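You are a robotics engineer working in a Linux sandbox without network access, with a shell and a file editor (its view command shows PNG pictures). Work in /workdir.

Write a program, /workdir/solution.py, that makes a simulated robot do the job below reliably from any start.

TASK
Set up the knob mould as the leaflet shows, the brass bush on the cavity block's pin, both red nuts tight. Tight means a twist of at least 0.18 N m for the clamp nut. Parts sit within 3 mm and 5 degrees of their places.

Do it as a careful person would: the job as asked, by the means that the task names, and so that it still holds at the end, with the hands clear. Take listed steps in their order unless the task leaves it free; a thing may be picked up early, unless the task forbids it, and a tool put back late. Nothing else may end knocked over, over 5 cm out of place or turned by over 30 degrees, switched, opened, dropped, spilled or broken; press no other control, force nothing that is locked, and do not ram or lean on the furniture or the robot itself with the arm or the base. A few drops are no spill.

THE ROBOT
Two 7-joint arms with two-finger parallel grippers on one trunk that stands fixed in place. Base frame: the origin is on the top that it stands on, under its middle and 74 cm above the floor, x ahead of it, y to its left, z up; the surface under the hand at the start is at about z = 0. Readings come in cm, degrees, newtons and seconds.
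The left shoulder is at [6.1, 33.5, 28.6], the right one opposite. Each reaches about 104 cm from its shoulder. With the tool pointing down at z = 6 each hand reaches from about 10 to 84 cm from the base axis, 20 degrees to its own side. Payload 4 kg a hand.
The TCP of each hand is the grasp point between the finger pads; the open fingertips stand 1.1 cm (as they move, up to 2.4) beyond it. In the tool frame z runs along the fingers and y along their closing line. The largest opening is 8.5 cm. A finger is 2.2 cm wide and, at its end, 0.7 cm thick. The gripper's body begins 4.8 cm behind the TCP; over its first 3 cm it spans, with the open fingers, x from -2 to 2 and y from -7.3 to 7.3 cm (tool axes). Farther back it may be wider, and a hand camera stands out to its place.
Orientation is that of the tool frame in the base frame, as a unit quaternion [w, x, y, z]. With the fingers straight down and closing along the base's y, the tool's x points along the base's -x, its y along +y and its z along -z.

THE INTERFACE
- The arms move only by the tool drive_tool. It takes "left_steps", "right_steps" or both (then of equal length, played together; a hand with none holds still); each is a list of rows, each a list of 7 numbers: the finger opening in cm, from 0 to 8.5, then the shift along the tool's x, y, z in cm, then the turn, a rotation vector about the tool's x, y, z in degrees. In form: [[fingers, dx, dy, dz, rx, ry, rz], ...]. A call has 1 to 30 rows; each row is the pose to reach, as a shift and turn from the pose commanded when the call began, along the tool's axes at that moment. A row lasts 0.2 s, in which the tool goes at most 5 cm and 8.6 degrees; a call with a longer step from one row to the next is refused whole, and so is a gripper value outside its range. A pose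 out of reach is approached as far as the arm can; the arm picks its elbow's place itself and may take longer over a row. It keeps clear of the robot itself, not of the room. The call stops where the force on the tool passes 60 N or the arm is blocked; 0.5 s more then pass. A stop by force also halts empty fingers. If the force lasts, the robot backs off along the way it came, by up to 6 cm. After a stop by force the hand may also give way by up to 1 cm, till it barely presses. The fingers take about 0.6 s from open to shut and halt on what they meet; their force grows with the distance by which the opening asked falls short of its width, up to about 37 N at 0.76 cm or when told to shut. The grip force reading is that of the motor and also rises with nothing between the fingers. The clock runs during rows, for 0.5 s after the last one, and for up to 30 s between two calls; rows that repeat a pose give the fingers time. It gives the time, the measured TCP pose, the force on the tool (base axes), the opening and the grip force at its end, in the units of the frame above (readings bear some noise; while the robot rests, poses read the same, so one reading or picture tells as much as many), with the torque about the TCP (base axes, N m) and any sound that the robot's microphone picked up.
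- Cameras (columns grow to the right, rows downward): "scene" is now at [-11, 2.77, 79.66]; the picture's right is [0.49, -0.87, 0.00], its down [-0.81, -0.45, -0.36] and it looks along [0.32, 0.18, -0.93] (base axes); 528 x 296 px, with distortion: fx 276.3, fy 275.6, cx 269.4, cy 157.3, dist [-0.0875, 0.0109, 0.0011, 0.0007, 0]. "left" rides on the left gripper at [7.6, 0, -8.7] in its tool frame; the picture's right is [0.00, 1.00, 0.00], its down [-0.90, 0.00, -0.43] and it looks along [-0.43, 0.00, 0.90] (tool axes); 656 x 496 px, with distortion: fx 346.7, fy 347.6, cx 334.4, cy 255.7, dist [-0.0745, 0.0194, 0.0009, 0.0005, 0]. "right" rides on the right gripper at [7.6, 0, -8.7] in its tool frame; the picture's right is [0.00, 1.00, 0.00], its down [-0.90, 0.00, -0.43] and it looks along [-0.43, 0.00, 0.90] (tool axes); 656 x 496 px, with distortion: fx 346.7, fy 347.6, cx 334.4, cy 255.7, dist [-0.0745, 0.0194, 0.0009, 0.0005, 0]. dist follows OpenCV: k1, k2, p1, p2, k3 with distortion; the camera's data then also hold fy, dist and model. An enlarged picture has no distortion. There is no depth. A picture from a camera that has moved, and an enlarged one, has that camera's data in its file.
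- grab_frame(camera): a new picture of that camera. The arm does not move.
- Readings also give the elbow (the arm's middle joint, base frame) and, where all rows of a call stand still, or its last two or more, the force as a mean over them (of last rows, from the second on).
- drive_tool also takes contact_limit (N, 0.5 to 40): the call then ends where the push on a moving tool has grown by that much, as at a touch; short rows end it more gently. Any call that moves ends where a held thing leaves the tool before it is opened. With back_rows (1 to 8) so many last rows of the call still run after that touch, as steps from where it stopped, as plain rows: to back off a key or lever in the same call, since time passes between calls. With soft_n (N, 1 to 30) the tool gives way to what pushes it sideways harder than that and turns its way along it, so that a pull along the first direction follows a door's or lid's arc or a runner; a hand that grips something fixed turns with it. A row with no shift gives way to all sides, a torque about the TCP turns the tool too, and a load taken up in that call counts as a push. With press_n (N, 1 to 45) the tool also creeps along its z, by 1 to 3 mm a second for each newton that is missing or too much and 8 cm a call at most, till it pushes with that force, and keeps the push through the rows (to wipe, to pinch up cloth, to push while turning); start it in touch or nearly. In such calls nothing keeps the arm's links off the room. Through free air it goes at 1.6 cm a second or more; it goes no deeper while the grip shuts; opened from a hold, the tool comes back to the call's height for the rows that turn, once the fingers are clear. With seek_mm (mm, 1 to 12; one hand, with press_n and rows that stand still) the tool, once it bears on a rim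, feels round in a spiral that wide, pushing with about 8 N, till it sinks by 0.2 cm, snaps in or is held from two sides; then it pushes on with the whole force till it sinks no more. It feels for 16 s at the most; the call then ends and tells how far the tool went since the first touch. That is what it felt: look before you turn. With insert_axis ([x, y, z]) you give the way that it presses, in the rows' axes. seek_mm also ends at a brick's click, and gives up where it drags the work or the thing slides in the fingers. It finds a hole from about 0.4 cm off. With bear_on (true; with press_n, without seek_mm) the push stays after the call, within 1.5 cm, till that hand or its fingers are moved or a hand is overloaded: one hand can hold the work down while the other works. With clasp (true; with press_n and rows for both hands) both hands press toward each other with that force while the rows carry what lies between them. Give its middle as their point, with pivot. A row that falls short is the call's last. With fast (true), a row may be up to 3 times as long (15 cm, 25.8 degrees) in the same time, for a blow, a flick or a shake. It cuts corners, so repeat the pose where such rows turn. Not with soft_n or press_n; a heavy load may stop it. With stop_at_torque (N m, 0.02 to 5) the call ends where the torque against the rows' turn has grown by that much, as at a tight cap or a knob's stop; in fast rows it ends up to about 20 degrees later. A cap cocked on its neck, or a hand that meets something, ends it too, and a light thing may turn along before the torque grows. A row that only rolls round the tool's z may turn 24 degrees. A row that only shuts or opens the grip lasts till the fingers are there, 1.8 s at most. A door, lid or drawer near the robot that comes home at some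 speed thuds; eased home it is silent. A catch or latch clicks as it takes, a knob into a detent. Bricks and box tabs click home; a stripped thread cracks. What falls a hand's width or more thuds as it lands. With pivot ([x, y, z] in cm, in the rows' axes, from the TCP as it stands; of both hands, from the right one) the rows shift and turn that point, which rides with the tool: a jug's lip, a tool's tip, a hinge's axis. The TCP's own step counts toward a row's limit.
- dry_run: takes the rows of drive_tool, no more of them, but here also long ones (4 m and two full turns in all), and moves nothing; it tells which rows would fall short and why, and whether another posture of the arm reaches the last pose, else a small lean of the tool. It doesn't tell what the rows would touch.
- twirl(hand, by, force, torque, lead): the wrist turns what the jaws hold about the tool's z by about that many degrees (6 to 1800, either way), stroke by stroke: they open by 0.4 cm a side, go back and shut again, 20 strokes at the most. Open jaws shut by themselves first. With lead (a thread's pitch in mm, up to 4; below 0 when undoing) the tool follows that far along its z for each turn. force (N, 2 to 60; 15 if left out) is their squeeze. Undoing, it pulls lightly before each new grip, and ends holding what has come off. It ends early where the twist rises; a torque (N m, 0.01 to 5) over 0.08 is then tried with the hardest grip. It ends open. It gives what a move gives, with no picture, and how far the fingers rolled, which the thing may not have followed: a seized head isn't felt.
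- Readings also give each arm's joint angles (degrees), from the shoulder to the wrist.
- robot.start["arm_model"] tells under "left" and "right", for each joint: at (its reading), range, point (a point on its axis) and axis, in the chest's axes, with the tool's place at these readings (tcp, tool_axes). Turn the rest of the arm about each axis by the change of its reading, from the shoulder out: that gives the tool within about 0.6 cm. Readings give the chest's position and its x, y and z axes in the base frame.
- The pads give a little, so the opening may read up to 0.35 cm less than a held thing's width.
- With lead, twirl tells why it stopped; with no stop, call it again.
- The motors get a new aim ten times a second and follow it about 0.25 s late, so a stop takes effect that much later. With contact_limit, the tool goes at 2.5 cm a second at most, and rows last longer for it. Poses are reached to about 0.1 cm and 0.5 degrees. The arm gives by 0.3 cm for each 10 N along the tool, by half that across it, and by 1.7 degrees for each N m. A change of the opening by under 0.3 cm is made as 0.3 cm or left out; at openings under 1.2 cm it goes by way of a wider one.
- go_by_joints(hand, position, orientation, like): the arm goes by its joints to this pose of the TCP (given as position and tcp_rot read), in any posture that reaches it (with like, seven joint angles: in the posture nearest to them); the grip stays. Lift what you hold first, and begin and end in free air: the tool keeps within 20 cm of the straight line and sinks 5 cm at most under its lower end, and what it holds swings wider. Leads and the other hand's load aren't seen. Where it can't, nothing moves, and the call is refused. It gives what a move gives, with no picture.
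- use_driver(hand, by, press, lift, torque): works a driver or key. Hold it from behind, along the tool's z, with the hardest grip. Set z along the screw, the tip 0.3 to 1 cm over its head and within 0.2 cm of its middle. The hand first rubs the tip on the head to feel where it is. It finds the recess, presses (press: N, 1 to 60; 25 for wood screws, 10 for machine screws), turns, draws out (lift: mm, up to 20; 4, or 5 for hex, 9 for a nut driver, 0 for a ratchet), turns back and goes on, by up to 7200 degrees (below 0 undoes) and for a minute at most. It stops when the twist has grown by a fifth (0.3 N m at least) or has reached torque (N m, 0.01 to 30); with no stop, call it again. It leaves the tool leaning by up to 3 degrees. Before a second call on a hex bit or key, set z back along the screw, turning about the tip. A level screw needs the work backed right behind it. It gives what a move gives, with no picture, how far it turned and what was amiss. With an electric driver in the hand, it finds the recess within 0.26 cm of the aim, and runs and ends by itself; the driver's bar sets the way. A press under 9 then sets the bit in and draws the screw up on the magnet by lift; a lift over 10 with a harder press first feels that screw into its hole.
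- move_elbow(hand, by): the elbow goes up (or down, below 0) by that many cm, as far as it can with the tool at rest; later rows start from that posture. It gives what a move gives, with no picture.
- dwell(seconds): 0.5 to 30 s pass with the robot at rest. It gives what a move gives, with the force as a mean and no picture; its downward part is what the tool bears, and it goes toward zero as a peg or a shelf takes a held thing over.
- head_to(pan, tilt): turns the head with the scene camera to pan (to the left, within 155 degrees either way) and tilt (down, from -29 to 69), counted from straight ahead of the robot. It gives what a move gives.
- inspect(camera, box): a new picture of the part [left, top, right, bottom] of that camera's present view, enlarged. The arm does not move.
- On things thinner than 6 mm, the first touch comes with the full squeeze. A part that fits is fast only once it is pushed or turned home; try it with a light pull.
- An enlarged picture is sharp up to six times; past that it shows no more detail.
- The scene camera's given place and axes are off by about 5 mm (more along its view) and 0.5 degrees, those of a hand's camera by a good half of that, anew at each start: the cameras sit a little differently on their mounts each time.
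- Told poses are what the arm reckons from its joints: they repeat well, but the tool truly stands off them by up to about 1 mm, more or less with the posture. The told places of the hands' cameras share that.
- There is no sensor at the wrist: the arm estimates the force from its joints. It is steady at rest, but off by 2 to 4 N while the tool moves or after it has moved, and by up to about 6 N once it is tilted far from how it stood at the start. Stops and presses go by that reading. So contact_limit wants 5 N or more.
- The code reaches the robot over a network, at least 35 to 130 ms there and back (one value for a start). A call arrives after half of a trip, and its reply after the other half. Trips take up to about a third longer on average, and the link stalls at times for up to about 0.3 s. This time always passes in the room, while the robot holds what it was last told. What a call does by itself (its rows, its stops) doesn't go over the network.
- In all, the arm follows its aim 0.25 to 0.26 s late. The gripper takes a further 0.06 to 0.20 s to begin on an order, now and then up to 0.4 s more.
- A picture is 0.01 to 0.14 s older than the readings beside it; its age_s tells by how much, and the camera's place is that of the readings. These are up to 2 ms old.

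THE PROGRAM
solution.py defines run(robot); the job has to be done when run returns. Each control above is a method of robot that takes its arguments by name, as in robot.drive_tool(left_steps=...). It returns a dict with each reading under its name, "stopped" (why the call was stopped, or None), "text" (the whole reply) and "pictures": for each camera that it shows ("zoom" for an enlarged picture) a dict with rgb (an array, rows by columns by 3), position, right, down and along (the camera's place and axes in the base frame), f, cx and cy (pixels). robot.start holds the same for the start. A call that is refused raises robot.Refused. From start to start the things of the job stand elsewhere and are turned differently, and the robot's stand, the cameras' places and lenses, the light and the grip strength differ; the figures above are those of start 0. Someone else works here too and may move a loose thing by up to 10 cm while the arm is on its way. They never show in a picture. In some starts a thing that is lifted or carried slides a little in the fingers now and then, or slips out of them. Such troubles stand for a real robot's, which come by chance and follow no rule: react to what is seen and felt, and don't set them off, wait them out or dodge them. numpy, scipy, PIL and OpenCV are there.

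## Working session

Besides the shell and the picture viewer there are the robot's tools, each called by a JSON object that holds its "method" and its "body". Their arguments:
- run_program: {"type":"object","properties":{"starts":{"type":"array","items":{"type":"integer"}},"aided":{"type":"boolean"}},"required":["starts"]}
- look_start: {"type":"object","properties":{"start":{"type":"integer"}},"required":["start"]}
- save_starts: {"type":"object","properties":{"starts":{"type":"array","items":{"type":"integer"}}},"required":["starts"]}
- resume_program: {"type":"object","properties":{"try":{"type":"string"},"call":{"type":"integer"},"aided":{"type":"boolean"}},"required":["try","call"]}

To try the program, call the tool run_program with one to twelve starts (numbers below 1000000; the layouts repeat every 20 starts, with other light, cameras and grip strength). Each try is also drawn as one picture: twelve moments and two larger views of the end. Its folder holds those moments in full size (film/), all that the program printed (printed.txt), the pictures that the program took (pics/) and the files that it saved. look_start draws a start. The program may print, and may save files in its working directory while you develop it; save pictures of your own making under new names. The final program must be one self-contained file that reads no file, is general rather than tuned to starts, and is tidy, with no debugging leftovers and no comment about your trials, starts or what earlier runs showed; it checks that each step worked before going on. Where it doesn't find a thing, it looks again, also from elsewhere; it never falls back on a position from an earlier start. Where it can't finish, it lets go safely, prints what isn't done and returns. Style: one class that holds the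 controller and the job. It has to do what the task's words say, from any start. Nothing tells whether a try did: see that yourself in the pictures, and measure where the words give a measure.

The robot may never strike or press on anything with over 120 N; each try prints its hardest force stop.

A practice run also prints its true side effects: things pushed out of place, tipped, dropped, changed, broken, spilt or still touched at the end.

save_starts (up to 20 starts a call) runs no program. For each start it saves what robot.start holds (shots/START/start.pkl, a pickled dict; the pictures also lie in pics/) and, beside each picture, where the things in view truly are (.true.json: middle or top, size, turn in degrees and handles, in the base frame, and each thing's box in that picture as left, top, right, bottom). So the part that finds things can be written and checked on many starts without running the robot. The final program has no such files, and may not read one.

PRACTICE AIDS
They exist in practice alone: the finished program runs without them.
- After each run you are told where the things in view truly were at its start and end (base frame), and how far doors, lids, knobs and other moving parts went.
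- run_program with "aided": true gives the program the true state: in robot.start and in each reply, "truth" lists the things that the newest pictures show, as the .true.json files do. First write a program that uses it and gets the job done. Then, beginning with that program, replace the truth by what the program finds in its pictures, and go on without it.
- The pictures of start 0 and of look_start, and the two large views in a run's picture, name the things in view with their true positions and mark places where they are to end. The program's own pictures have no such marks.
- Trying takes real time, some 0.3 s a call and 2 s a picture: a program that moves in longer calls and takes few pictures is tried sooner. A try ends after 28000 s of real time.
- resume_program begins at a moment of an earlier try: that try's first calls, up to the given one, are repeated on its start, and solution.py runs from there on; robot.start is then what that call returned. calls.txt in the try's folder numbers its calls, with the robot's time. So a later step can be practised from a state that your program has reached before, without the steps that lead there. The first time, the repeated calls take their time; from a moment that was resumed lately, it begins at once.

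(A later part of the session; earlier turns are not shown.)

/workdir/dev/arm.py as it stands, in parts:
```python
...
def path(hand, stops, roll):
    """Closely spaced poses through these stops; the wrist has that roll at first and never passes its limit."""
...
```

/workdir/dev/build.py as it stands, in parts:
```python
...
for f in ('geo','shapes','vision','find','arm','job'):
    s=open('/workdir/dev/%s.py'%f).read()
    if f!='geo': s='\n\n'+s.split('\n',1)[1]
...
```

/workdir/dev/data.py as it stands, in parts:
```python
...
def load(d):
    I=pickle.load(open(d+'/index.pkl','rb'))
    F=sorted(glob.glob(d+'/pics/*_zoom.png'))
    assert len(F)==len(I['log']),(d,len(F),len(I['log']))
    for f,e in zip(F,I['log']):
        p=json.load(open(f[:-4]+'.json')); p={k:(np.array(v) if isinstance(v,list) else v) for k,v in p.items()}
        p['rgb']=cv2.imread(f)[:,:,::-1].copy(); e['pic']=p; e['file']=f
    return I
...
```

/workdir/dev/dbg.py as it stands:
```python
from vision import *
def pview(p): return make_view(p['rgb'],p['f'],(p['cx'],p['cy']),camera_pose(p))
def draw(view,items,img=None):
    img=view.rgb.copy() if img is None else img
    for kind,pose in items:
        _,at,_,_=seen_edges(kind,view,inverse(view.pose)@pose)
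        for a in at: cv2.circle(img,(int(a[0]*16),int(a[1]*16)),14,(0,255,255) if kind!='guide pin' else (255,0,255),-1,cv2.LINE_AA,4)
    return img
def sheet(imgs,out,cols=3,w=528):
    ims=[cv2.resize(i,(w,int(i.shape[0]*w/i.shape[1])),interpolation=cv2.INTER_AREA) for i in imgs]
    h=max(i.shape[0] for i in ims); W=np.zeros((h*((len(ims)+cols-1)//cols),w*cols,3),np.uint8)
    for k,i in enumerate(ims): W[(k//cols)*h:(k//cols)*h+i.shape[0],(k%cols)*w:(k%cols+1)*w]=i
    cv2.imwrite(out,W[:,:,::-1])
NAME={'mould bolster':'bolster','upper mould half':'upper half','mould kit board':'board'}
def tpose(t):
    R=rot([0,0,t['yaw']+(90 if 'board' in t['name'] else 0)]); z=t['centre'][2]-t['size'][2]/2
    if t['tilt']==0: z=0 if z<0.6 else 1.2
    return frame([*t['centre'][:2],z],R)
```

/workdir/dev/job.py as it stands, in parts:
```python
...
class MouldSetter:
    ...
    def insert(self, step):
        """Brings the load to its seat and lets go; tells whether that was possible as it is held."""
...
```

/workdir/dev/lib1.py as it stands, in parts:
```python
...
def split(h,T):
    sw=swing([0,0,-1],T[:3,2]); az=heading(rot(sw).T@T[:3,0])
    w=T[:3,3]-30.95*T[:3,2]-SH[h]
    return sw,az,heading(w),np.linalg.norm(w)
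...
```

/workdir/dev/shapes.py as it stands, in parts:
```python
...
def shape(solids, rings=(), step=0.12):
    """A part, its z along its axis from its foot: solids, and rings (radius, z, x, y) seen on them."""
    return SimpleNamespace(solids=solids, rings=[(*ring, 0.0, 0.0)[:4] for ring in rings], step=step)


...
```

```bash
cd /workdir; grep -v ' dry:' runs/015_start6/printed.txt | cut -c1-220 | head -130; grep -c ' dry:' runs/015_start6/printed.txt
```

```text
  #15 survey bo[30.0, 11.1]/1.00/t0 up[38.1, 38.4]/0.88/t0 ca[17.9, 20.3]/0.86/t0 sp[35.9, -10.4]/0.88/t0 cl[40.1, 13.9]/0.94/t1 cl[39.5, 24.5]/0.92/t1 br[24.0, -6.9]/0.91/t0 gu[19.6, -4.4]/0.75/t0 gu[23.3, 7.6]/0.73/t0
  #20 t29 r see bolster 0.61 at [28.91 10.91  4.61] tilt 4.5 ERR [-0.49 -0.09  0.01] tilt 0
  #23 t33 r see bolster 0.87 at [29.32 11.54  5.01] tilt 0.2 ERR [-0.08  0.54  0.41] tilt 0
  #26 t37 r see bolster 0.82 at [29.93 11.18  5.06] tilt 0.3 ERR [0.53 0.18 0.46] tilt 0
  #29 t41 r see bolster 0.84 at [29.59 10.56  5.01] tilt 0.3 ERR [ 0.19 -0.44  0.41] tilt 0
  #29 t41 r cal True [-0.19  0.37  0.51  0.16  0.56  0.22] 0.117
  #34 t45 r see guide pin 0.83 at [19.03 -4.43  1.95] tilt 0.8 ERR [ 0.03  0.07 -0.05] tilt 0
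  #38 t47 r see guide pin 0.83 at [19.03 -4.38  1.95] tilt 0.8 ERR [ 0.03  0.12 -0.05] tilt 0
  #42 t52 r grip guide pin 0.96 0
  #44 t53 r load guide pin 0.71 d [-0.03 -0.12  0.03] 1.2deg ERR [-0.02  0.16 -0.04] tilt 0
  #47 t58 r see bolster 0.88 at [29.45 11.03  4.67] tilt 0.7 ERR [0.05 0.03 0.07] tilt 0
  #48 t58 r load guide pin 0.63 d [0.01 0.08 0.09] 1.1deg ERR [-0.1  -0.05 -0.13] tilt 1
  #50 t59 r load guide pin 0.60 d [-0.02 -0.01  0.03] 0.3deg ERR [-0.07 -0.06 -0.11] tilt 2
  #52 t63 r in guide pin -0.18 [0.5, 1.3, 1.0]
  #56 t67 r see bolster 0.89 at [29.42 11.05  4.69] tilt 0.7 ERR [0.02 0.05 0.09] tilt 0
  #56 t67 r seat guide pin 0.71 local [-0.   -0.    0.04] 0.1deg ERR [0.03 0.05 0.06] tilt 0
The guide pin is in place.
  #61 t71 r see guide pin 0.83 at [22.7   7.54  3.16] tilt 0.8 ERR [-0.    0.04 -0.04] tilt 0
  #65 t72 r see guide pin 0.86 at [22.69  7.56  3.17] tilt 0.8 ERR [-0.01  0.06 -0.03] tilt 0
  #69 t78 r grip guide pin 1.01 0
  #71 t79 r load guide pin 0.73 d [-0.79 -0.11  1.17] 8.5deg ERR [-0.74 -0.09 -1.2 ] tilt 1
  #74 t81 r see bolster 0.86 at [29.48 11.04  4.62] tilt 0.7 ERR [0.08 0.04 0.02] tilt 0
  #75 t81 r load guide pin 0.65 d [-0.05  0.03  0.04] 0.3deg ERR [-0.93 -0.15 -1.18] tilt 8
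  #77 t82 r load guide pin 0.68 d [ 0.    0.01 -0.03] 0.9deg ERR [-0.94 -0.2  -1.07] tilt 8
  #79 t86 r in guide pin 0.16 [-0.6, 0.9, 2.5]
  #80 t88 r push guide pin -0.14 [1.1, -0.9, 21.2]
  #85 t93 r see bolster 0.84 at [29.45 11.07  4.65] tilt 0.7 ERR [0.05 0.07 0.05] tilt 0
  #85 t93 r seat guide pin 0.07 local [ 0.    0.   -0.07] 0.1deg ERR [-6.15  2.37  2.46] tilt 90
  #88 t98 r see bolster 0.87 at [29.47 11.04  4.75] tilt 0.7 ERR [0.07 0.04 0.15] tilt 0
  #88 t98 r seat guide pin 0.12 local [ 0.   -0.01  0.95] 0.2deg ERR [-6.13  2.33  3.49] tilt 90
  #92 t104 r see bolster 0.88 at [29.44 11.08  4.63] tilt 0.8 ERR [0.04 0.08 0.03] tilt 0
  #92 t104 r seat guide pin 0.07 local [-0.    0.   -0.08] 0.0deg ERR [-6.17  2.37  2.44] tilt 90
Setback: the guide pin is not in its seat.
  #106 survey bo[29.4, 11.1]/1.00/t0 up[37.6, 38.3]/0.88/t0 ca[17.4, 20.2]/0.86/t0 sp[35.4, -10.5]/0.89/t0 cl[39.6, 13.8]/0.93/t1 cl[39.0, 24.4]/0.93/t1 br[23.4, -6.9]/0.91/t0 gu[37.4, 5.4]/0.48/t89
  #109 t124 r see bolster 0.90 at [29.45 11.03  4.72] tilt 0.7 ERR [0.05 0.03 0.12] tilt 0
  #112 t125 r see bolster 0.86 at [29.45 11.03  4.73] tilt 0.7 ERR [0.05 0.03 0.13] tilt 0
  #112 t125 r seat guide pin 0.03 local [-0.    0.01  0.91] 0.1deg ERR [-6.17  2.32  3.47] tilt 90
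  #115 t127 r see bolster 0.88 at [29.47 11.03  4.74] tilt 0.8 ERR [0.07 0.03 0.14] tilt 0
  #115 t127 r seat guide pin 0.12 local [ 0.   -0.    0.83] 0.0deg ERR [-6.13  2.33  3.36] tilt 90
  #119 t133 r see bolster 0.88 at [29.45 11.1   4.66] tilt 0.8 ERR [0.05 0.1  0.06] tilt 0
  #119 t133 r seat guide pin 0.07 local [-0.    0.    0.03] 0.0deg ERR [-6.16  2.39  2.58] tilt 90
  #127 t144 l see bolster 0.85 at [29.53 11.08  4.51] tilt 0.2 ERR [ 0.13  0.08 -0.09] tilt 0
  #130 t148 l see bolster 0.89 at [29.25 11.1   4.53] tilt 0.4 ERR [-0.15  0.1  -0.07] tilt 0
  #133 t152 l see bolster 0.75 at [29.23 10.78  4.49] tilt 0.3 ERR [-0.17 -0.22 -0.11] tilt 0
  #136 t155 l see bolster 0.85 at [29.5  10.76  4.55] tilt 0.4 ERR [ 0.1  -0.24 -0.05] tilt 0
  #136 t155 l cal True [-0.16 -0.04 -0.14  0.21  0.08  0.07] 0.013
  #141 t165 l see guide pin 0.57 at [37.27  5.17  1.73] tilt 90.2 ERR [-0.03 -0.13  0.03] tilt 90
  #145 t167 l see guide pin 0.66 at [37.26  5.15  1.73] tilt 90.5 ERR [-0.04 -0.15  0.03] tilt 90
  #149 t172 l grip guide pin 1.01 46
  #151 t174 l load guide pin 0.73 d [-0.09  0.07  0.17] 3.4deg ERR [-0.18 -0.17 -0.1 ] tilt 90
  #155 t180 l see bolster 0.73 at [29.34 10.91  4.6 ] tilt 0.1 ERR [-0.06 -0.09 -0.  ] tilt 0
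  #156 t180 l load guide pin 0.68 d [-0.12  0.03 -0.  ] 1.1deg ERR [-0.24 -0.12 -0.14] tilt 4
  #158 t182 l load guide pin 0.64 d [-0.02  0.02  0.  ] 0.6deg ERR [-0.24 -0.17 -0.09] tilt 4
  #160 t186 l in guide pin 0.21 [-0.6, 0.3, 0.2]
  #161 t188 l push guide pin -0.28 [-3.0, -0.2, 25.4]
  #168 t196 l see bolster 0.83 at [29.39 10.92  4.6 ] tilt 0.1 ERR [-0.01 -0.08  0.  ] tilt 0
  #168 t196 l seat guide pin 0.82 local [-0.01  0.    0.04] 0.2deg ERR [-0.01 -0.09 -0.03] tilt 0
The guide pin is in place.
Setback: the fingers have no room at the cavity block.
  #232 survey bo[29.4, 10.9]/1.00/t0 up[37.6, 38.3]/0.88/t0 ca[17.4, 20.2]/0.86/t0 sp[35.4, -10.5]/0.89/t0 cl[39.6, 13.8]/0.93/t1 cl[39.0, 24.4]/0.92/t1 br[23.4, -6.9]/0.91/t0
  #235 t216 l see bolster 0.87 at [29.37 10.97  4.56] tilt 0.2 ERR [-0.03 -0.03 -0.04] tilt 0
  #236 t216 l see bolster 0.86 at [29.37 10.98  4.56] tilt 0.2 ERR [-0.03 -0.02 -0.04] tilt 0
  #236 t216 l seat cavity block 0.13 local [0.   0.   1.05] 0.2deg ERR [12.17 -9.12  3.18] tilt 0
  #239 t221 l see bolster 0.84 at [29.37 10.92  4.57] tilt 0.0 ERR [-0.03 -0.08 -0.03] tilt 0
  #239 t221 l seat cavity block 0.14 local [-0.   -0.    0.02] 0.1deg ERR [12.17 -9.18  2.17] tilt 0
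  #243 t227 l see bolster 0.87 at [29.39 10.93  4.58] tilt 0.1 ERR [-0.01 -0.07 -0.02] tilt 0
  #243 t227 l seat cavity block 0.11 local [0.01 0.01 1.11] 0.2deg ERR [12.18 -9.16  3.26] tilt 0
Setback: the fingers have no room at the cavity block.
  #307 survey bo[29.4, 10.9]/1.00/t0 up[37.6, 38.3]/0.88/t0 ca[17.4, 20.2]/0.86/t0 sp[35.4, -10.5]/0.89/t0 cl[39.6, 13.8]/0.93/t1 cl[39.0, 24.4]/0.92/t1 br[23.4, -7.0]/0.91/t0
  #310 t247 l see bolster 0.86 at [29.38 10.93  4.56] tilt 0.2 ERR [-0.02 -0.07 -0.04] tilt 0
  #311 t247 l see bolster 0.86 at [29.38 10.93  4.57] tilt 0.2 ERR [-0.02 -0.07 -0.03] tilt 0
  #311 t247 l seat cavity block 0.14 local [0.01 0.01 0.99] 0.3deg ERR [12.17 -9.17  3.12] tilt 0
  #314 t252 l see bolster 0.85 at [29.35 10.93  4.57] tilt 0.0 ERR [-0.05 -0.07 -0.03] tilt 0
  #314 t252 l seat cavity block 0.13 local [-0.   -0.    0.01] 0.1deg ERR [12.15 -9.17  2.15] tilt 0
  #318 t258 l see bolster 0.88 at [29.35 10.95  4.62] tilt 0.1 ERR [-0.05 -0.05  0.02] tilt 0
  #318 t258 l seat cavity block 0.10 local [ 0.   -0.    1.08] 0.1deg ERR [12.15 -9.15  3.27] tilt 0
Setback: the fingers have no room at the cavity block.
  #382 survey bo[29.4, 10.9]/1.00/t0 up[37.6, 38.3]/0.88/t0 ca[17.4, 20.2]/0.86/t0 sp[35.4, -10.5]/0.89/t0 cl[39.6, 13.8]/0.94/t1 cl[39.0, 24.4]/0.93/t1 br[23.4, -7.0]/0.90/t0
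  #385 t278 l see bolster 0.86 at [29.38 10.93  4.56] tilt 0.1 ERR [-0.02 -0.07 -0.04] tilt 0
  #386 t278 l see bolster 0.87 at [29.38 10.92  4.55] tilt 0.1 ERR [-0.02 -0.08 -0.05] tilt 0
  #386 t278 l seat cavity block 0.12 local [ 0.   -0.    1.05] 0.2deg ERR [12.18 -9.18  3.17] tilt 0
  #389 t283 l see bolster 0.85 at [29.38 10.91  4.58] tilt 0.1 ERR [-0.02 -0.09 -0.02] tilt 0
  #389 t283 l seat cavity block 0.15 local [-0.01 -0.    0.01] 0.1deg ERR [12.19 -9.19  2.16] tilt 0
  #393 t289 l see bolster 0.87 at [29.37 10.95  4.61] tilt 0.1 ERR [-0.03 -0.05  0.01] tilt 0
  #393 t289 l seat cavity block 0.10 local [ 0.   -0.    1.08] 0.2deg ERR [12.17 -9.15  3.26] tilt 0
Setback: the fingers have no room at the cavity block.
  #458 survey bo[29.4, 10.9]/1.00/t0 up[37.6, 38.3]/0.88/t0 ca[17.4, 20.2]/0.86/t0 sp[35.4, -10.5]/0.89/t0 cl[39.6, 13.8]/0.93/t1 cl[39.0, 24.4]/0.92/t1 br[23.4, -6.9]/0.91/t0
  #461 t309 l see bolster 0.86 at [29.4  10.94  4.58] tilt 0.1 ERR [ 0.   -0.06 -0.02] tilt 0
  #462 t309 l see bolster 0.86 at [29.4  10.95  4.57] tilt 0.2 ERR [-0.   -0.05 -0.03] tilt 0
  #462 t309 l seat cavity block 0.12 local [-0.    0.01  1.03] 0.1deg ERR [12.19 -9.15  3.17] tilt 0
  #465 t314 l see bolster 0.84 at [29.39 10.96  4.56] tilt 0.0 ERR [-0.01 -0.04 -0.04] tilt 0
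  #465 t314 l seat cavity block 0.13 local [-0.01 -0.    0.02] 0.1deg ERR [12.2  -9.14  2.15] tilt 0
  #469 t320 l see bolster 0.87 at [29.37 10.92  4.59] tilt 0.1 ERR [-0.03 -0.08 -0.01] tilt 0
  #469 t320 l seat cavity block 0.11 local [0.   0.   1.12] 0.1deg ERR [12.17 -9.18  3.27] tilt 0
Setback: the fingers have no room at the cavity block.
  #533 survey bo[29.4, 10.9]/1.00/t0 up[37.6, 38.3]/0.88/t0 ca[17.4, 20.2]/0.86/t0 sp[35.4, -10.5]/0.88/t0 cl[39.6, 13.8]/0.93/t1 cl[39.0, 24.4]/0.93/t1 br[23.4, -6.9]/0.91/t0
  #536 t340 l see bolster 0.86 at [29.39 10.95  4.57] tilt 0.2 ERR [-0.01 -0.05 -0.03] tilt 0
  #537 t340 l see bolster 0.86 at [29.38 10.95  4.58] tilt 0.2 ERR [-0.02 -0.05 -0.02] tilt 0
  #537 t340 l seat cavity block 0.13 local [0.01 0.01 0.99] 0.3deg ERR [12.18 -9.15  3.14] tilt 0
  #540 t344 l see bolster 0.85 at [29.39 10.94  4.58] tilt 0.0 ERR [-0.01 -0.06 -0.02] tilt 0
  #540 t344 l seat cavity block 0.13 local [-0.   -0.    0.03] 0.1deg ERR [12.19 -9.16  2.17] tilt 0
  #544 t350 l see bolster 0.86 at [29.36 10.94  4.61] tilt 0.0 ERR [-0.04 -0.06  0.01] tilt 0
  #544 t350 l seat cavity block 0.11 local [0.  0.  1.1] 0.2deg ERR [12.16 -9.16  3.27] tilt 0
  #562 t362 r see cavity block 0.80 at [17.29 20.18  1.5 ] tilt 0.7 ERR [ 0.09  0.08 -0.  ] tilt 0
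  #566 t364 r see cavity block 0.79 at [17.29 20.08  1.51] tilt 0.6 ERR [ 0.09 -0.02  0.01] tilt 0
  #570 t370 r grip cavity block 3.96 0
  #572 t371 r load cavity block 0.76 d [-0.02  0.02 -0.03] 0.8deg ERR [ 0.14  0.   -0.02] tilt 0
  #575 t374 r see bolster 0.84 at [29.46 11.05  4.66] tilt 0.7 ERR [0.06 0.05 0.06] tilt 0
  #576 t374 r load cavity block 0.76 d [ 0.08 -0.05  0.05] 0.2deg ERR [0.09 0.   0.04] tilt 1
  #578 t375 r load cavity block 0.78 d [-0.04  0.01 -0.05] 0.0deg ERR [ 0.03 -0.08  0.05] tilt 0
  #580 t378 r in cavity block 1.0 [0.6, 1.1, 0.0]
  #582 t379 r see bolster 0.85 at [29.46 11.04  4.63] tilt 0.8 ERR [0.06 0.04 0.03] tilt 0
  #583 t379 r load cavity block 0.76 d [-0.02 -0.02  0.05] 0.2deg ERR [ 0.1  -0.03 -0.03] tilt 0
  #585 t381 r load cavity block 0.80 d [ 0.03  0.03 -0.05] 0.2deg ERR [0.1  0.02 0.04] tilt 0
  #587 t385 r in cavity block 0.07 [-0.8, -0.2, -1.1]
  #591 t388 r see bolster 0.85 at [29.47 11.03  4.68] tilt 0.7 ERR [0.07 0.03 0.08] tilt 0
  #591 t388 r seat cavity block 0.78 local [ 0.02 -0.02 -0.01] 0.4deg ERR [0.1  0.06 0.04] tilt 0
The cavity block is in place.
  #596 t392 r see brass bush 0.91 at [23.37 -6.96  2.  ] tilt 0.8 ERR [ 0.07  0.04 -0.  ] tilt 0
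  #600 t394 r see brass bush 0.92 at [23.36 -7.01  2.01] tilt 0.8 ERR [ 0.06 -0.01  0.01] tilt 0
  #604 t399 r grip brass bush 1.61 0
  #606 t400 r load brass bush 0.91 d [ 0.05  0.   -0.02] 0.9deg ERR [0.07 0.02 0.13] tilt 0
  #610 t403 r see bolster 0.86 at [29.44 11.01  4.65] tilt 0.7 ERR [0.04 0.01 0.05] tilt 0
  #611 t403 r load brass bush 0.88 d [-0.03 -0.04  0.04] 0.1deg ERR [0.   0.01 0.12] tilt 0
  #613 t405 r load brass bush 0.92 d [ 0.05  0.05 -0.05] 0.1deg ERR [ 0.08 -0.05  0.08] tilt 0
  #615 t410 r in brass bush 0.01 [0.9, 1.5, 1.7]
  #619 t413 r see bolster 0.86 at [29.44 11.03  4.69] tilt 0.7 ERR [0.04 0.03 0.09] tilt 0
  #619 t413 r seat brass bush 0.98 local [ 0.01 -0.01 -0.06] 0.5deg ERR [ 0.06  0.05 -0.02] tilt 0
The brass bush is in place.
  #627 t423 l see upper half 0.88 at [37.42 38.05  2.63] tilt 0.1 ERR [ 0.02 -0.05  0.03] tilt 0
769
```

View /workdir/runs/015_start6/film.png

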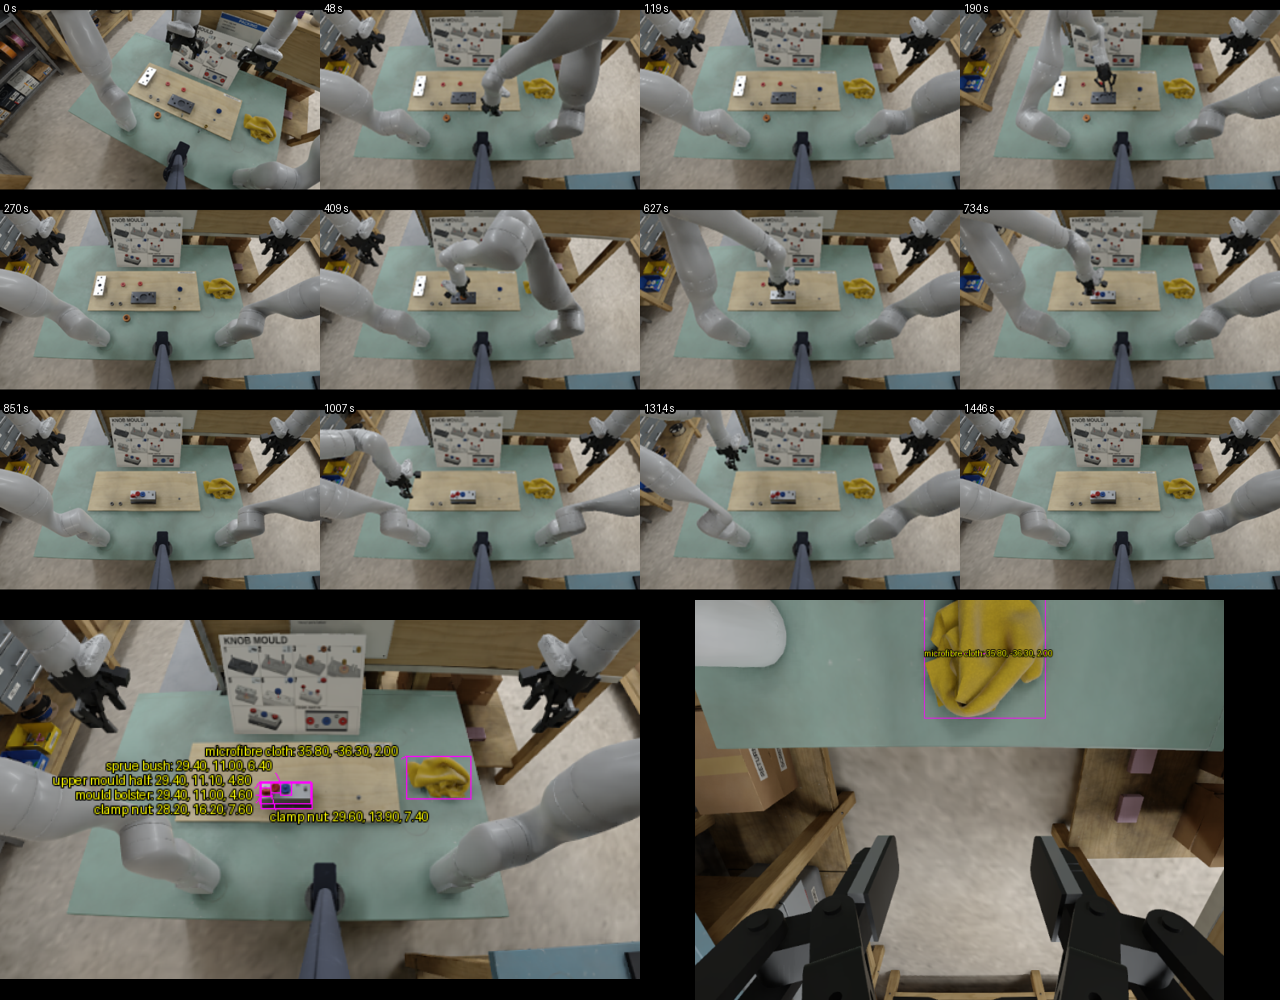

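```bash
cd /workdir; grep -v ' dry:' runs/015_start6/printed.txt | cut -c1-250 | sed -n 131,215p; grep ' dry:' runs/015_start6/printed.txt | head -40 | cut -c1-150 | awk 'NR%5==1'
```

```text
  #631 t424 l see upper half 0.88 at [37.43 38.03  2.62] tilt 0.0 ERR [ 0.03 -0.07  0.02] tilt 0
  #635 t430 l grip upper half 5.59 0
  #637 t431 l load upper half 0.87 d [-0.01  0.07  0.02] 0.1deg ERR [-0.04 -0.04 -0.  ] tilt 0
  #640 t435 l see bolster 0.84 at [29.35 10.95  4.53] tilt 0.1 ERR [-0.05 -0.05 -0.07] tilt 0
  #643 t437 l load upper half 0.86 d [ 0.04 -0.04  0.01] 0.1deg ERR [-0.04 -0.02  0.02] tilt 0
  #645 t438 l load upper half 0.87 d [ 0.02  0.02 -0.01] 0.1deg ERR [-0.01 -0.06  0.02] tilt 0
  #648 t446 l in upper half 0.08 [-0.6, 0.5, -3.7]
  #651 t448 l see bolster 0.56 at [29.33 11.17  3.34] tilt 1.2 ERR [-0.07  0.17 -1.26] tilt 0
  #651 t448 l seat upper half 0.44 local [ 0.01 -0.01  0.9 ] 0.8deg ERR [-0.15  0.15 -0.36] tilt 0
  #660 t460 l see bolster 0.58 at [29.39 10.96  4.58] tilt 0.4 ERR [-0.01 -0.04 -0.02] tilt 0
  #660 t460 l seat upper half 0.86 local [-0.06 -0.03  0.06] 0.6deg ERR [-0.08 -0.1   0.04] tilt 0
The upper half is in place.
  #665 t464 l see sprue bush 0.96 at [ 35.15 -10.53   2.1 ] tilt 0.2 ERR [-0.05 -0.03 -0.1 ] tilt 0
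  #669 t466 l see sprue bush 0.96 at [ 35.15 -10.54   2.12] tilt 0.4 ERR [-0.05 -0.04 -0.08] tilt 0
  #673 t472 l grip sprue bush 3.0 0
  #675 t473 l load sprue bush 0.87 d [ 0.04  0.   -0.06] 0.5deg ERR [-0.11 -0.05 -0.02] tilt 0
  #678 t476 l see closed mould 0.86 at [29.39 10.9   4.59] tilt 0.4 ERR [-0.01 -0.1  -0.01] tilt 0
  #679 t476 l load sprue bush 0.83 d [-0.01  0.02  0.08] 0.2deg ERR [-0.09 -0.08 -0.09] tilt 0
  #681 t477 l load sprue bush 0.83 d [-0.01 -0.02  0.01] 0.0deg ERR [-0.05 -0.04 -0.03] tilt 1
  #683 t480 l in sprue bush 0.55 [-0.2, -1.0, 0.2]
  #685 t481 l see closed mould 0.87 at [29.39 10.97  4.61] tilt 0.4 ERR [-0.01 -0.03  0.01] tilt 0
  #686 t481 l load sprue bush 0.85 d [-0.01  0.03 -0.01] 0.1deg ERR [-0.08  0.01 -0.03] tilt 0
  #688 t483 l load sprue bush 0.85 d [-0.02  0.04  0.01] 0.1deg ERR [-0.02 -0.05 -0.07] tilt 0
  #690 t486 l in sprue bush 0.57 [-0.4, -0.2, 1.6]
  #692 t487 l see closed mould 0.87 at [29.37 10.97  4.59] tilt 0.4 ERR [-0.03 -0.03 -0.01] tilt 0
  #693 t487 l load sprue bush 0.87 d [ 0.02 -0.02 -0.03] 0.1deg ERR [-0.09 -0.01 -0.03] tilt 0
  #695 t489 l load sprue bush 0.82 d [-0.04 -0.03 -0.01] 0.1deg ERR [-0.02  0.02  0.01] tilt 0
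  #697 t492 l in sprue bush 0.59 [-0.2, -0.5, 0.7]
  #699 t494 l see closed mould 0.85 at [29.39 10.98  4.6 ] tilt 0.5 ERR [-0.01 -0.02  0.  ] tilt 0
  #700 t494 l load sprue bush 0.82 d [ 0.09 -0.01  0.05] 0.0deg ERR [-0.02 -0.03 -0.1 ] tilt 0
  #702 t496 l load sprue bush 0.85 d [-0.07  0.03 -0.02] 0.1deg ERR [-0.1  -0.   -0.06] tilt 1
  #704 t499 l in sprue bush 0.55 [1.0, 0.0, 0.0]
  #708 t505 l load sprue bush 0.88 d [-0.04  0.01 -0.02] 0.2deg ERR [ 0.    0.02 -0.08] tilt 0
  #717 t514 l see sprue bush 0.96 at [32.04 -2.99  2.11] tilt 0.4 ERR [-0.06 -0.09 -0.09] tilt 0
  #721 t516 l see sprue bush 0.95 at [32.02 -2.96  2.14] tilt 0.5 ERR [-0.08 -0.06 -0.06] tilt 0
  #725 t521 l grip sprue bush 3.0 0
  #727 t522 l load sprue bush 0.89 d [-0.01  0.06 -0.  ] 1.0deg ERR [-0.07 -0.07 -0.08] tilt 0
  #730 t524 l see closed mould 0.86 at [29.37 10.99  4.63] tilt 0.6 ERR [-0.03 -0.01  0.03] tilt 0
  #731 t524 l load sprue bush 0.83 d [-0.03 -0.06  0.05] 0.1deg ERR [-0.02 -0.02 -0.06] tilt 0
  #733 t526 l load sprue bush 0.84 d [-0.06  0.04 -0.04] 0.2deg ERR [-0.04 -0.01 -0.06] tilt 1
  #735 t529 l in sprue bush 0.57 [-0.1, 1.0, 1.2]
  #737 t530 l see closed mould 0.83 at [29.38 10.99  4.61] tilt 0.6 ERR [-0.02 -0.01  0.01] tilt 0
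  #738 t530 l load sprue bush 0.85 d [ 0.03 -0.01  0.07] 0.1deg ERR [ 0.    0.01 -0.04] tilt 1
  #740 t532 l load sprue bush 0.84 d [ 0.   -0.   -0.06] 0.1deg ERR [-0.08 -0.06 -0.08] tilt 0
  #742 t535 l in sprue bush 0.56 [-0.5, 0.2, 0.6]
  #744 t536 l see closed mould 0.85 at [29.39 11.    4.62] tilt 0.6 ERR [-0.01 -0.    0.02] tilt 0
  #745 t536 l load sprue bush 0.82 d [ 0.01 -0.01  0.09] 0.1deg ERR [-0.   -0.04 -0.08] tilt 1
  #747 t537 l load sprue bush 0.84 d [ 0.    0.02 -0.09] 0.1deg ERR [ 0.   -0.04  0.01] tilt 1
  #749 t540 l in sprue bush 0.52 [-0.3, 0.7, 0.6]
  #751 t541 l see closed mould 0.85 at [29.37 11.    4.61] tilt 0.6 ERR [-0.03 -0.    0.01] tilt 0
  #752 t541 l load sprue bush 0.83 d [-0.03  0.    0.09] 0.0deg ERR [-0.    0.03 -0.01] tilt 0
  #754 t543 l load sprue bush 0.83 d [ 0.03 -0.01 -0.08] 0.2deg ERR [-0.02 -0.06  0.01] tilt 1
  #756 t546 l in sprue bush 0.55 [0.5, 0.0, 0.4]
  #760 t551 l load sprue bush 0.89 d [-0.03  0.02 -0.01] 0.4deg ERR [-0.07 -0.04 -0.04] tilt 1
  #769 t560 l see sprue bush 0.97 at [32.11 -2.95  2.11] tilt 0.5 ERR [-0.09 -0.05 -0.09] tilt 0
  #773 t562 l see sprue bush 0.96 at [32.1  -2.92  2.14] tilt 0.5 ERR [-0.1  -0.02 -0.06] tilt 0
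  #777 t567 l grip sprue bush 3.0 0
  #779 t568 l load sprue bush 0.90 d [ 0.06 -0.01  0.02] 0.4deg ERR [-0.04 -0.05 -0.06] tilt 0
  #782 t570 l see closed mould 0.85 at [29.39 10.98  4.63] tilt 0.7 ERR [-0.01 -0.02  0.03] tilt 0
  #783 t570 l load sprue bush 0.83 d [-0.    0.02  0.  ] 0.2deg ERR [-0.07  0.01 -0.02] tilt 1
  #785 t572 l load sprue bush 0.86 d [-0.05  0.05 -0.02] 0.1deg ERR [-0.09 -0.01 -0.09] tilt 1
  #787 t575 l in sprue bush 0.57 [-0.8, 0.1, 1.6]
  #789 t576 l see closed mould 0.85 at [29.39 10.97  4.61] tilt 0.7 ERR [-0.01 -0.03  0.01] tilt 0
  #790 t576 l load sprue bush 0.83 d [ 0.02 -0.04  0.07] 0.1deg ERR [-0.02 -0.04 -0.07] tilt 1
  #792 t578 l load sprue bush 0.86 d [-0.    0.03 -0.04] 0.1deg ERR [-0.05  0.03  0.01] tilt 0
  #794 t581 l in sprue bush 0.56 [-1.2, 0.3, 0.8]
  #796 t582 l see closed mould 0.84 at [29.36 10.98  4.61] tilt 0.7 ERR [-0.04 -0.02  0.01] tilt 0
  #797 t582 l load sprue bush 0.83 d [-0.01  0.05  0.06] 0.1deg ERR [-0.05  0.   -0.08] tilt 1
  #799 t584 l load sprue bush 0.85 d [-0.   -0.04 -0.06] 0.1deg ERR [-0.06  0.03 -0.12] tilt 1
  #801 t587 l in sprue bush 0.56 [0.7, -0.1, 0.3]
  #803 t588 l see closed mould 0.85 at [29.35 10.98  4.62] tilt 0.7 ERR [-0.05 -0.02  0.02] tilt 0
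  #804 t588 l load sprue bush 0.85 d [-0.    0.   -0.02] 0.1deg ERR [-0.03 -0.03 -0.04] tilt 1
  #806 t589 l load sprue bush 0.84 d [0.04 0.01 0.04] 0.1deg ERR [-0.02 -0.06 -0.03] tilt 1
  #808 t592 l in sprue bush 0.5 [-0.5, -0.4, 1.2]
  #812 t598 l load sprue bush 0.87 d [-0.03 -0.03 -0.09] 0.3deg ERR [-0.08 -0.06 -0.02] tilt 1
  #821 t606 l see sprue bush 0.96 at [31.99 -2.97  2.1 ] tilt 0.4 ERR [-0.01 -0.07 -0.1 ] tilt 0
  #825 t608 l see sprue bush 0.95 at [31.96 -2.96  2.14] tilt 0.5 ERR [-0.04 -0.06 -0.06] tilt 0
  #829 t613 l grip sprue bush 3.0 0
  #831 t615 l load sprue bush 0.88 d [0.01 0.05 0.01] 0.8deg ERR [-0.02 -0.02 -0.01] tilt 1
  #834 t617 l see closed mould 0.82 at [29.39 10.98  4.61] tilt 0.7 ERR [-0.01 -0.02  0.01] tilt 0
  #835 t617 l load sprue bush 0.84 d [-0.   -0.03  0.04] 0.1deg ERR [-0.01 -0.03 -0.02] tilt 1
  #837 t619 l load sprue bush 0.84 d [-0.01  0.02 -0.01] 0.2deg ERR [-0.04 -0.04 -0.06] tilt 1
  #839 t622 l in sprue bush 0.55 [-1.2, 0.5, 0.8]
  #841 t623 l see closed mould 0.84 at [29.38 11.02  4.6 ] tilt 0.7 ERR [-0.02  0.02 -0.  ] tilt 0
  #842 t623 l load sprue bush 0.84 d [-0.06 -0.02  0.03] 0.3deg ERR [ 0.01 -0.02 -0.04] tilt 0
   #169 dry: right hand would fall short: row 7, 8, 9, 10, 11, 12 (row 7: the arm would meet the other arm; short by 2.5 cm and 2.0 degrees; another p
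   #174 dry: right hand would fall short: row 7, 8, 9, 10, 11, 12, 13, 14 (row 7: the arm would meet the other arm; short by 3.1 cm and 2.0 degrees; a
   #179 dry: right hand would fall short: row 8, 9, 10, 11, 12 (row 8: the arm would meet the other arm; short by 4.5 cm and 5.0 degrees; another post
   #184 dry: right hand would fall short: row 8, 9, 10, 11, 12, 13, 14 (row 8: the arm would meet the other arm; short by 7.4 cm and 10.0 degrees; ano
   #189 dry: right hand would fall short: row 7, 8, 9, 10, 11, 12 (row 7: the arm would meet the other arm; short by 3.2 cm and 5.0 degrees; another p
   #194 dry: right hand would fall short: row 7, 8, 9, 10, 11, 12, 13, 14 (row 7: the arm would meet the other arm; short by 4.3 cm and 1.0 degrees; a
   #199 dry: right hand would fall short: row 8, 9, 10, 11, 12 (row 8: the arm would meet the other arm; short by 4.5 cm and 2.0 degrees; another post
   #204 dry: right hand would fall short: row 8, 9, 10, 11, 12, 13, 14 (row 8: the arm would meet the other arm; short by 7.4 cm and 14.0 degrees; ano
```

```bash
cd /workdir; cat > dev/ov.py <<'E'
import sys,glob,cv2
sys.path.insert(0,'/workdir/dev')
from dbg import sheet
d=glob.glob('/workdir/runs/%s*'%sys.argv[1])[0]
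ims=[]
for n in sys.argv[2:]:
    for f in sorted(glob.glob('%s/o%s*.jpg'%(d,n if '_' in n else '%03d_'%int(n)))):
        i=cv2.imread(f)[:,:,::-1].copy(); s=min(440/i.shape[1],360/i.shape[0]); i=cv2.resize(i,None,fx=s,fy=s,interpolation=cv2.INTER_AREA)
        i=cv2.copyMakeBorder(i,0,360-i.shape[0],0,440-i.shape[1],cv2.BORDER_CONSTANT); cv2.putText(i,f.split('/')[-1][:-4],(3,16),0,.55,(255,255,0),2); ims.append(i)
sheet(ims,'/workdir/m0.png',min(3,len(ims)),440)
E
python3 dev/ov.py 015 20 44 71 75 77 151
```

```text
(no output)
```

View /workdir/m0.png

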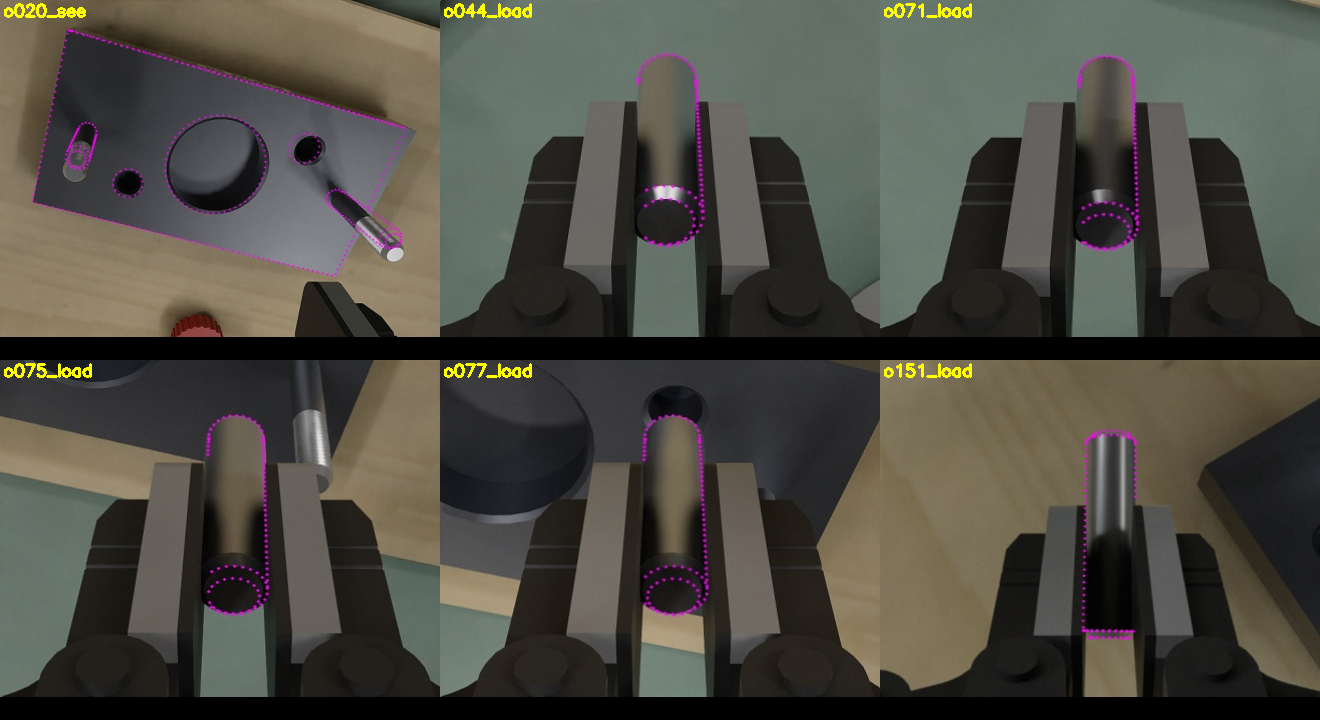

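```bash
cd /workdir; grep -v ' dry:' runs/015_start6/printed.txt | cut -c1-210 | sed -n 222,275p; python3 - <<'E'
import pickle
for i in range(20):
    s=pickle.load(open('/workdir/shots/%d/start.pkl'%i,'rb'))
    print(i,s['left_position'],s['right_position'],[round(a) for a in s['left_joint angles']],[round(a) for a in s['right_joint angles']]) if i%2==0 else None
E
```

```text
  #855 t634 l see closed mould 0.83 at [29.36 10.99  4.59] tilt 0.7 ERR [-0.04 -0.01 -0.01] tilt 0
  #856 t634 l load sprue bush 0.84 d [-0.01  0.02  0.04] 0.2deg ERR [-0.07 -0.04 -0.03] tilt 1
  #858 t635 l load sprue bush 0.81 d [ 0.01 -0.02 -0.06] 0.1deg ERR [-0.06 -0.05 -0.08] tilt 1
  #860 t638 l in sprue bush 0.36 [-0.3, -0.1, 0.2]
  #861 t641 l push sprue bush -0.21 [-2.3, 4.5, 27.0]
Setback: the sprue bush does not go in.
  #878 survey cl[29.4, 11.0]/1.00/t0 cl[39.6, 13.8]/0.93/t1 cl[39.0, 24.4]/0.93/t1
  #882 t657 l see closed mould 0.85 at [29.35 10.99  4.61] tilt 0.6 ERR [-0.05 -0.01  0.01] tilt 0
  #882 t657 l seat sprue bush 0.94 local [ 0.   -0.01 -0.06] 0.3deg ERR [-0.06 -0.01 -0.1 ] tilt 0
The sprue bush is in place.
  #887 t660 l see clamp nut 0.66 at [39.36 13.68  1.78] tilt 0.4 ERR [-0.04 -0.02 -0.12] tilt 0
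  #891 t663 l see clamp nut 0.64 at [39.36 13.71  1.79] tilt 0.1 ERR [-0.04  0.01 -0.11] tilt 0
  #895 t669 l grip clamp nut 2.71 0
  #897 t670 l load clamp nut 0.58 d [-0.22  0.03  0.32] 1.1deg ERR [-0.05  0.24 -0.44] tilt 0
  #900 t672 l see closed mould 0.83 at [29.37 10.9   4.62] tilt 0.8 ERR [-0.03 -0.1   0.02] tilt 0
  #901 t672 l load clamp nut 0.52 d [-0.02 -0.03  0.06] 0.5deg ERR [-0.06  0.33 -0.5 ] tilt 1
  #903 t674 l load clamp nut 0.52 d [-0.05  0.02 -0.03] 0.1deg ERR [-0.04  0.32 -0.48] tilt 1
  #905 t677 l in clamp nut 1.3 [-0.3, 0.2, 1.1]
  #909 t680 l see closed mould 0.83 at [29.37 11.01  4.61] tilt 0.6 ERR [-0.03  0.01  0.01] tilt 0
  #909 t680 l seat clamp nut 0.06 local [-0.    0.    0.17] 0.2deg ERR [-0.24  2.6  -0.31] tilt 155
  #912 t685 l see closed mould 0.68 at [29.27 10.93  4.45] tilt 2.1 ERR [-0.13 -0.07 -0.15] tilt 0
  #912 t685 l seat clamp nut 0.06 local [ 0.   -0.   -0.18] 0.0deg ERR [-0.25  2.55 -0.86] tilt 155
  #916 t691 l see closed mould 0.81 at [29.38 10.96  4.61] tilt 0.7 ERR [-0.02 -0.04  0.01] tilt 0
  #916 t691 l seat clamp nut 0.05 local [0.   0.   0.39] 0.1deg ERR [-0.24  2.55 -0.08] tilt 155
Setback: the clamp nut is not in its seat.
  #930 survey cl[29.4, 11.0]/1.00/t0 cl[39.0, 24.4]/0.93/t1
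  #934 t704 l see closed mould 0.85 at [29.38 10.98  4.64] tilt 0.5 ERR [-0.02 -0.02  0.04] tilt 0
  #937 t706 l see closed mould 0.84 at [29.35 11.02  4.59] tilt 0.6 ERR [-0.05  0.02 -0.01] tilt 0
  #937 t706 l seat clamp nut 0.05 local [-0.    0.    0.17] 0.2deg ERR [-0.26  2.62 -0.33] tilt 155
  #940 t711 l see closed mould 0.67 at [29.27 10.93  4.45] tilt 2.1 ERR [-0.13 -0.07 -0.15] tilt 0
  #940 t711 l seat clamp nut 0.05 local [ 0.   -0.   -0.19] 0.0deg ERR [-0.25  2.54 -0.87] tilt 155
  #944 t717 l see closed mould 0.81 at [29.37 10.99  4.61] tilt 0.8 ERR [-0.03 -0.01  0.01] tilt 0
  #944 t717 l seat clamp nut 0.04 local [0.   0.   0.39] 0.1deg ERR [-0.26  2.59 -0.08] tilt 155
  #949 t721 l see clamp nut 0.62 at [38.81 24.25  1.8 ] tilt 0.3 ERR [ 0.01 -0.05 -0.1 ] tilt 0
  #953 t722 l see clamp nut 0.64 at [38.81 24.28  1.82] tilt 0.1 ERR [ 0.01 -0.02 -0.08] tilt 0
  #957 t727 l grip clamp nut 2.69 0
  #959 t729 l load clamp nut 0.57 d [-0.15 -0.01  0.16] 1.9deg ERR [ 0.12  0.13 -0.26] tilt 0
  #962 t731 l see closed mould 0.80 at [29.35 11.    4.61] tilt 0.9 ERR [-0.05  0.    0.01] tilt 0
  #963 t731 l load clamp nut 0.57 d [-0.16  0.04  0.16] 1.3deg ERR [ 0.11  0.3  -0.49] tilt 2
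  #965 t733 l load clamp nut 0.56 d [ 0.01 -0.    0.02] 0.2deg ERR [ 0.06  0.29 -0.46] tilt 1
  #967 t736 l in clamp nut 1.28 [-1.0, 1.0, 0.2]
  #971 t739 l see closed mould 0.75 at [29.36 11.02  4.6 ] tilt 0.9 ERR [-0.04  0.02  0.  ] tilt 0
  #971 t739 l seat clamp nut -0.02 local [-0.   -0.    0.23] 0.2deg ERR [ 1.14  0.41 -0.47] tilt 90
  #975 t745 l see closed mould 0.74 at [29.4  10.96  4.65] tilt 0.6 ERR [-0.   -0.04  0.05] tilt 0
  #975 t745 l seat clamp nut 0.06 local [0.01 0.   0.27] 0.3deg ERR [ 1.19  0.4  -0.44] tilt 90
  #979 t751 l see closed mould 0.78 at [29.36 10.98  4.59] tilt 0.8 ERR [-0.04 -0.02 -0.01] tilt 0
  #979 t751 l seat clamp nut -0.01 local [0.   0.   0.26] 0.2deg ERR [ 1.13  0.38 -0.44] tilt 90
Setback: the clamp nut is not in its seat.
  #993 survey cl[29.4, 11.0]/1.00/t0
  #996 t763 l see closed mould 0.83 at [29.38 11.    4.6 ] tilt 0.5 ERR [-0.02 -0.   -0.  ] tilt 0
  #999 t764 l see closed mould 0.83 at [29.36 11.01  4.61] tilt 0.6 ERR [-0.04  0.01  0.01] tilt 0
  #999 t764 l seat clamp nut -0.00 local [-0.    0.    0.23] 0.3deg ERR [ 1.15  0.41 -0.45] tilt 90
  #1002 t769 l see closed mould 0.64 at [29.28 10.9   4.48] tilt 2.0 ERR [-0.12 -0.1  -0.12] tilt 0
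  #1002 t769 l seat clamp nut 0.04 local [ 0.   -0.   -0.15] 0.1deg ERR [ 1.16  0.32 -1.01] tilt 90
0 [48.54, 50.6, 32.92] [37.65, 0.41, 27.57] [6, 24, 45, 78, -17, 85, -142] [46, 22, -1, 84, 0, 73, 133]
2 [54.31, 2.16, 29.63] [39.37, -37.49, 28.8] [24, 39, -18, 54, 12, 89, 141] [108, -39, 76, 106, 38, 86, 141]
4 [45.87, 29.18, 34.42] [44.35, -12.12, 27.76] [-40, 25, -68, 84, 23, 86, 152] [4, 23, -36, 88, 14, 74, 138]
6 [33.93, 16.22, 36.21] [44.32, -12.23, 31.21] [16, 2, -15, 94, 1, 84, 149] [2, 22, -39, 83, 14, 80, 139]
8 [41.41, 20.02, 31.38] [41.59, -19.47, 32.74] [-4, 12, -30, 94, 6, 76, 153] [-17, 16, -49, 90, 12, 80, 147]
10 [45.38, -7.2, 36.62] [34.58, -51.14, 34.86] [47, 37, 4, 43, -2, 100, 136] [-13, 4, 21, 96, -1, 81, -146]
12 [42.28, 18.06, 31.98] [48.12, -25.43, 26.71] [-2, 14, -31, 90, 7, 78, 150] [-31, 33, -67, 90, 31, 77, 141]
14 [54.28, 2.4, 30.6] [47.37, -48.75, 36.23] [25, 39, -16, 53, 10, 90, 142] [14, 23, 55, 76, -18, 90, -142]
16 [41.31, 35.4, 26.48] [44.58, -11.25, 32.6] [117, -45, 78, 106, 44, 87, 133] [12, 20, -25, 80, 9, 82, 143]
18 [36.79, 7.85, 36.38] [47.54, -26.31, 32.18] [26, 12, -16, 82, 4, 86, 137] [-36, 34, -78, 84, 33, 88, 139]
```

```bash
cd /workdir; python3 dev/ov.py 015 891 897 903 669 675 912_see
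```

```text
(no output)
```

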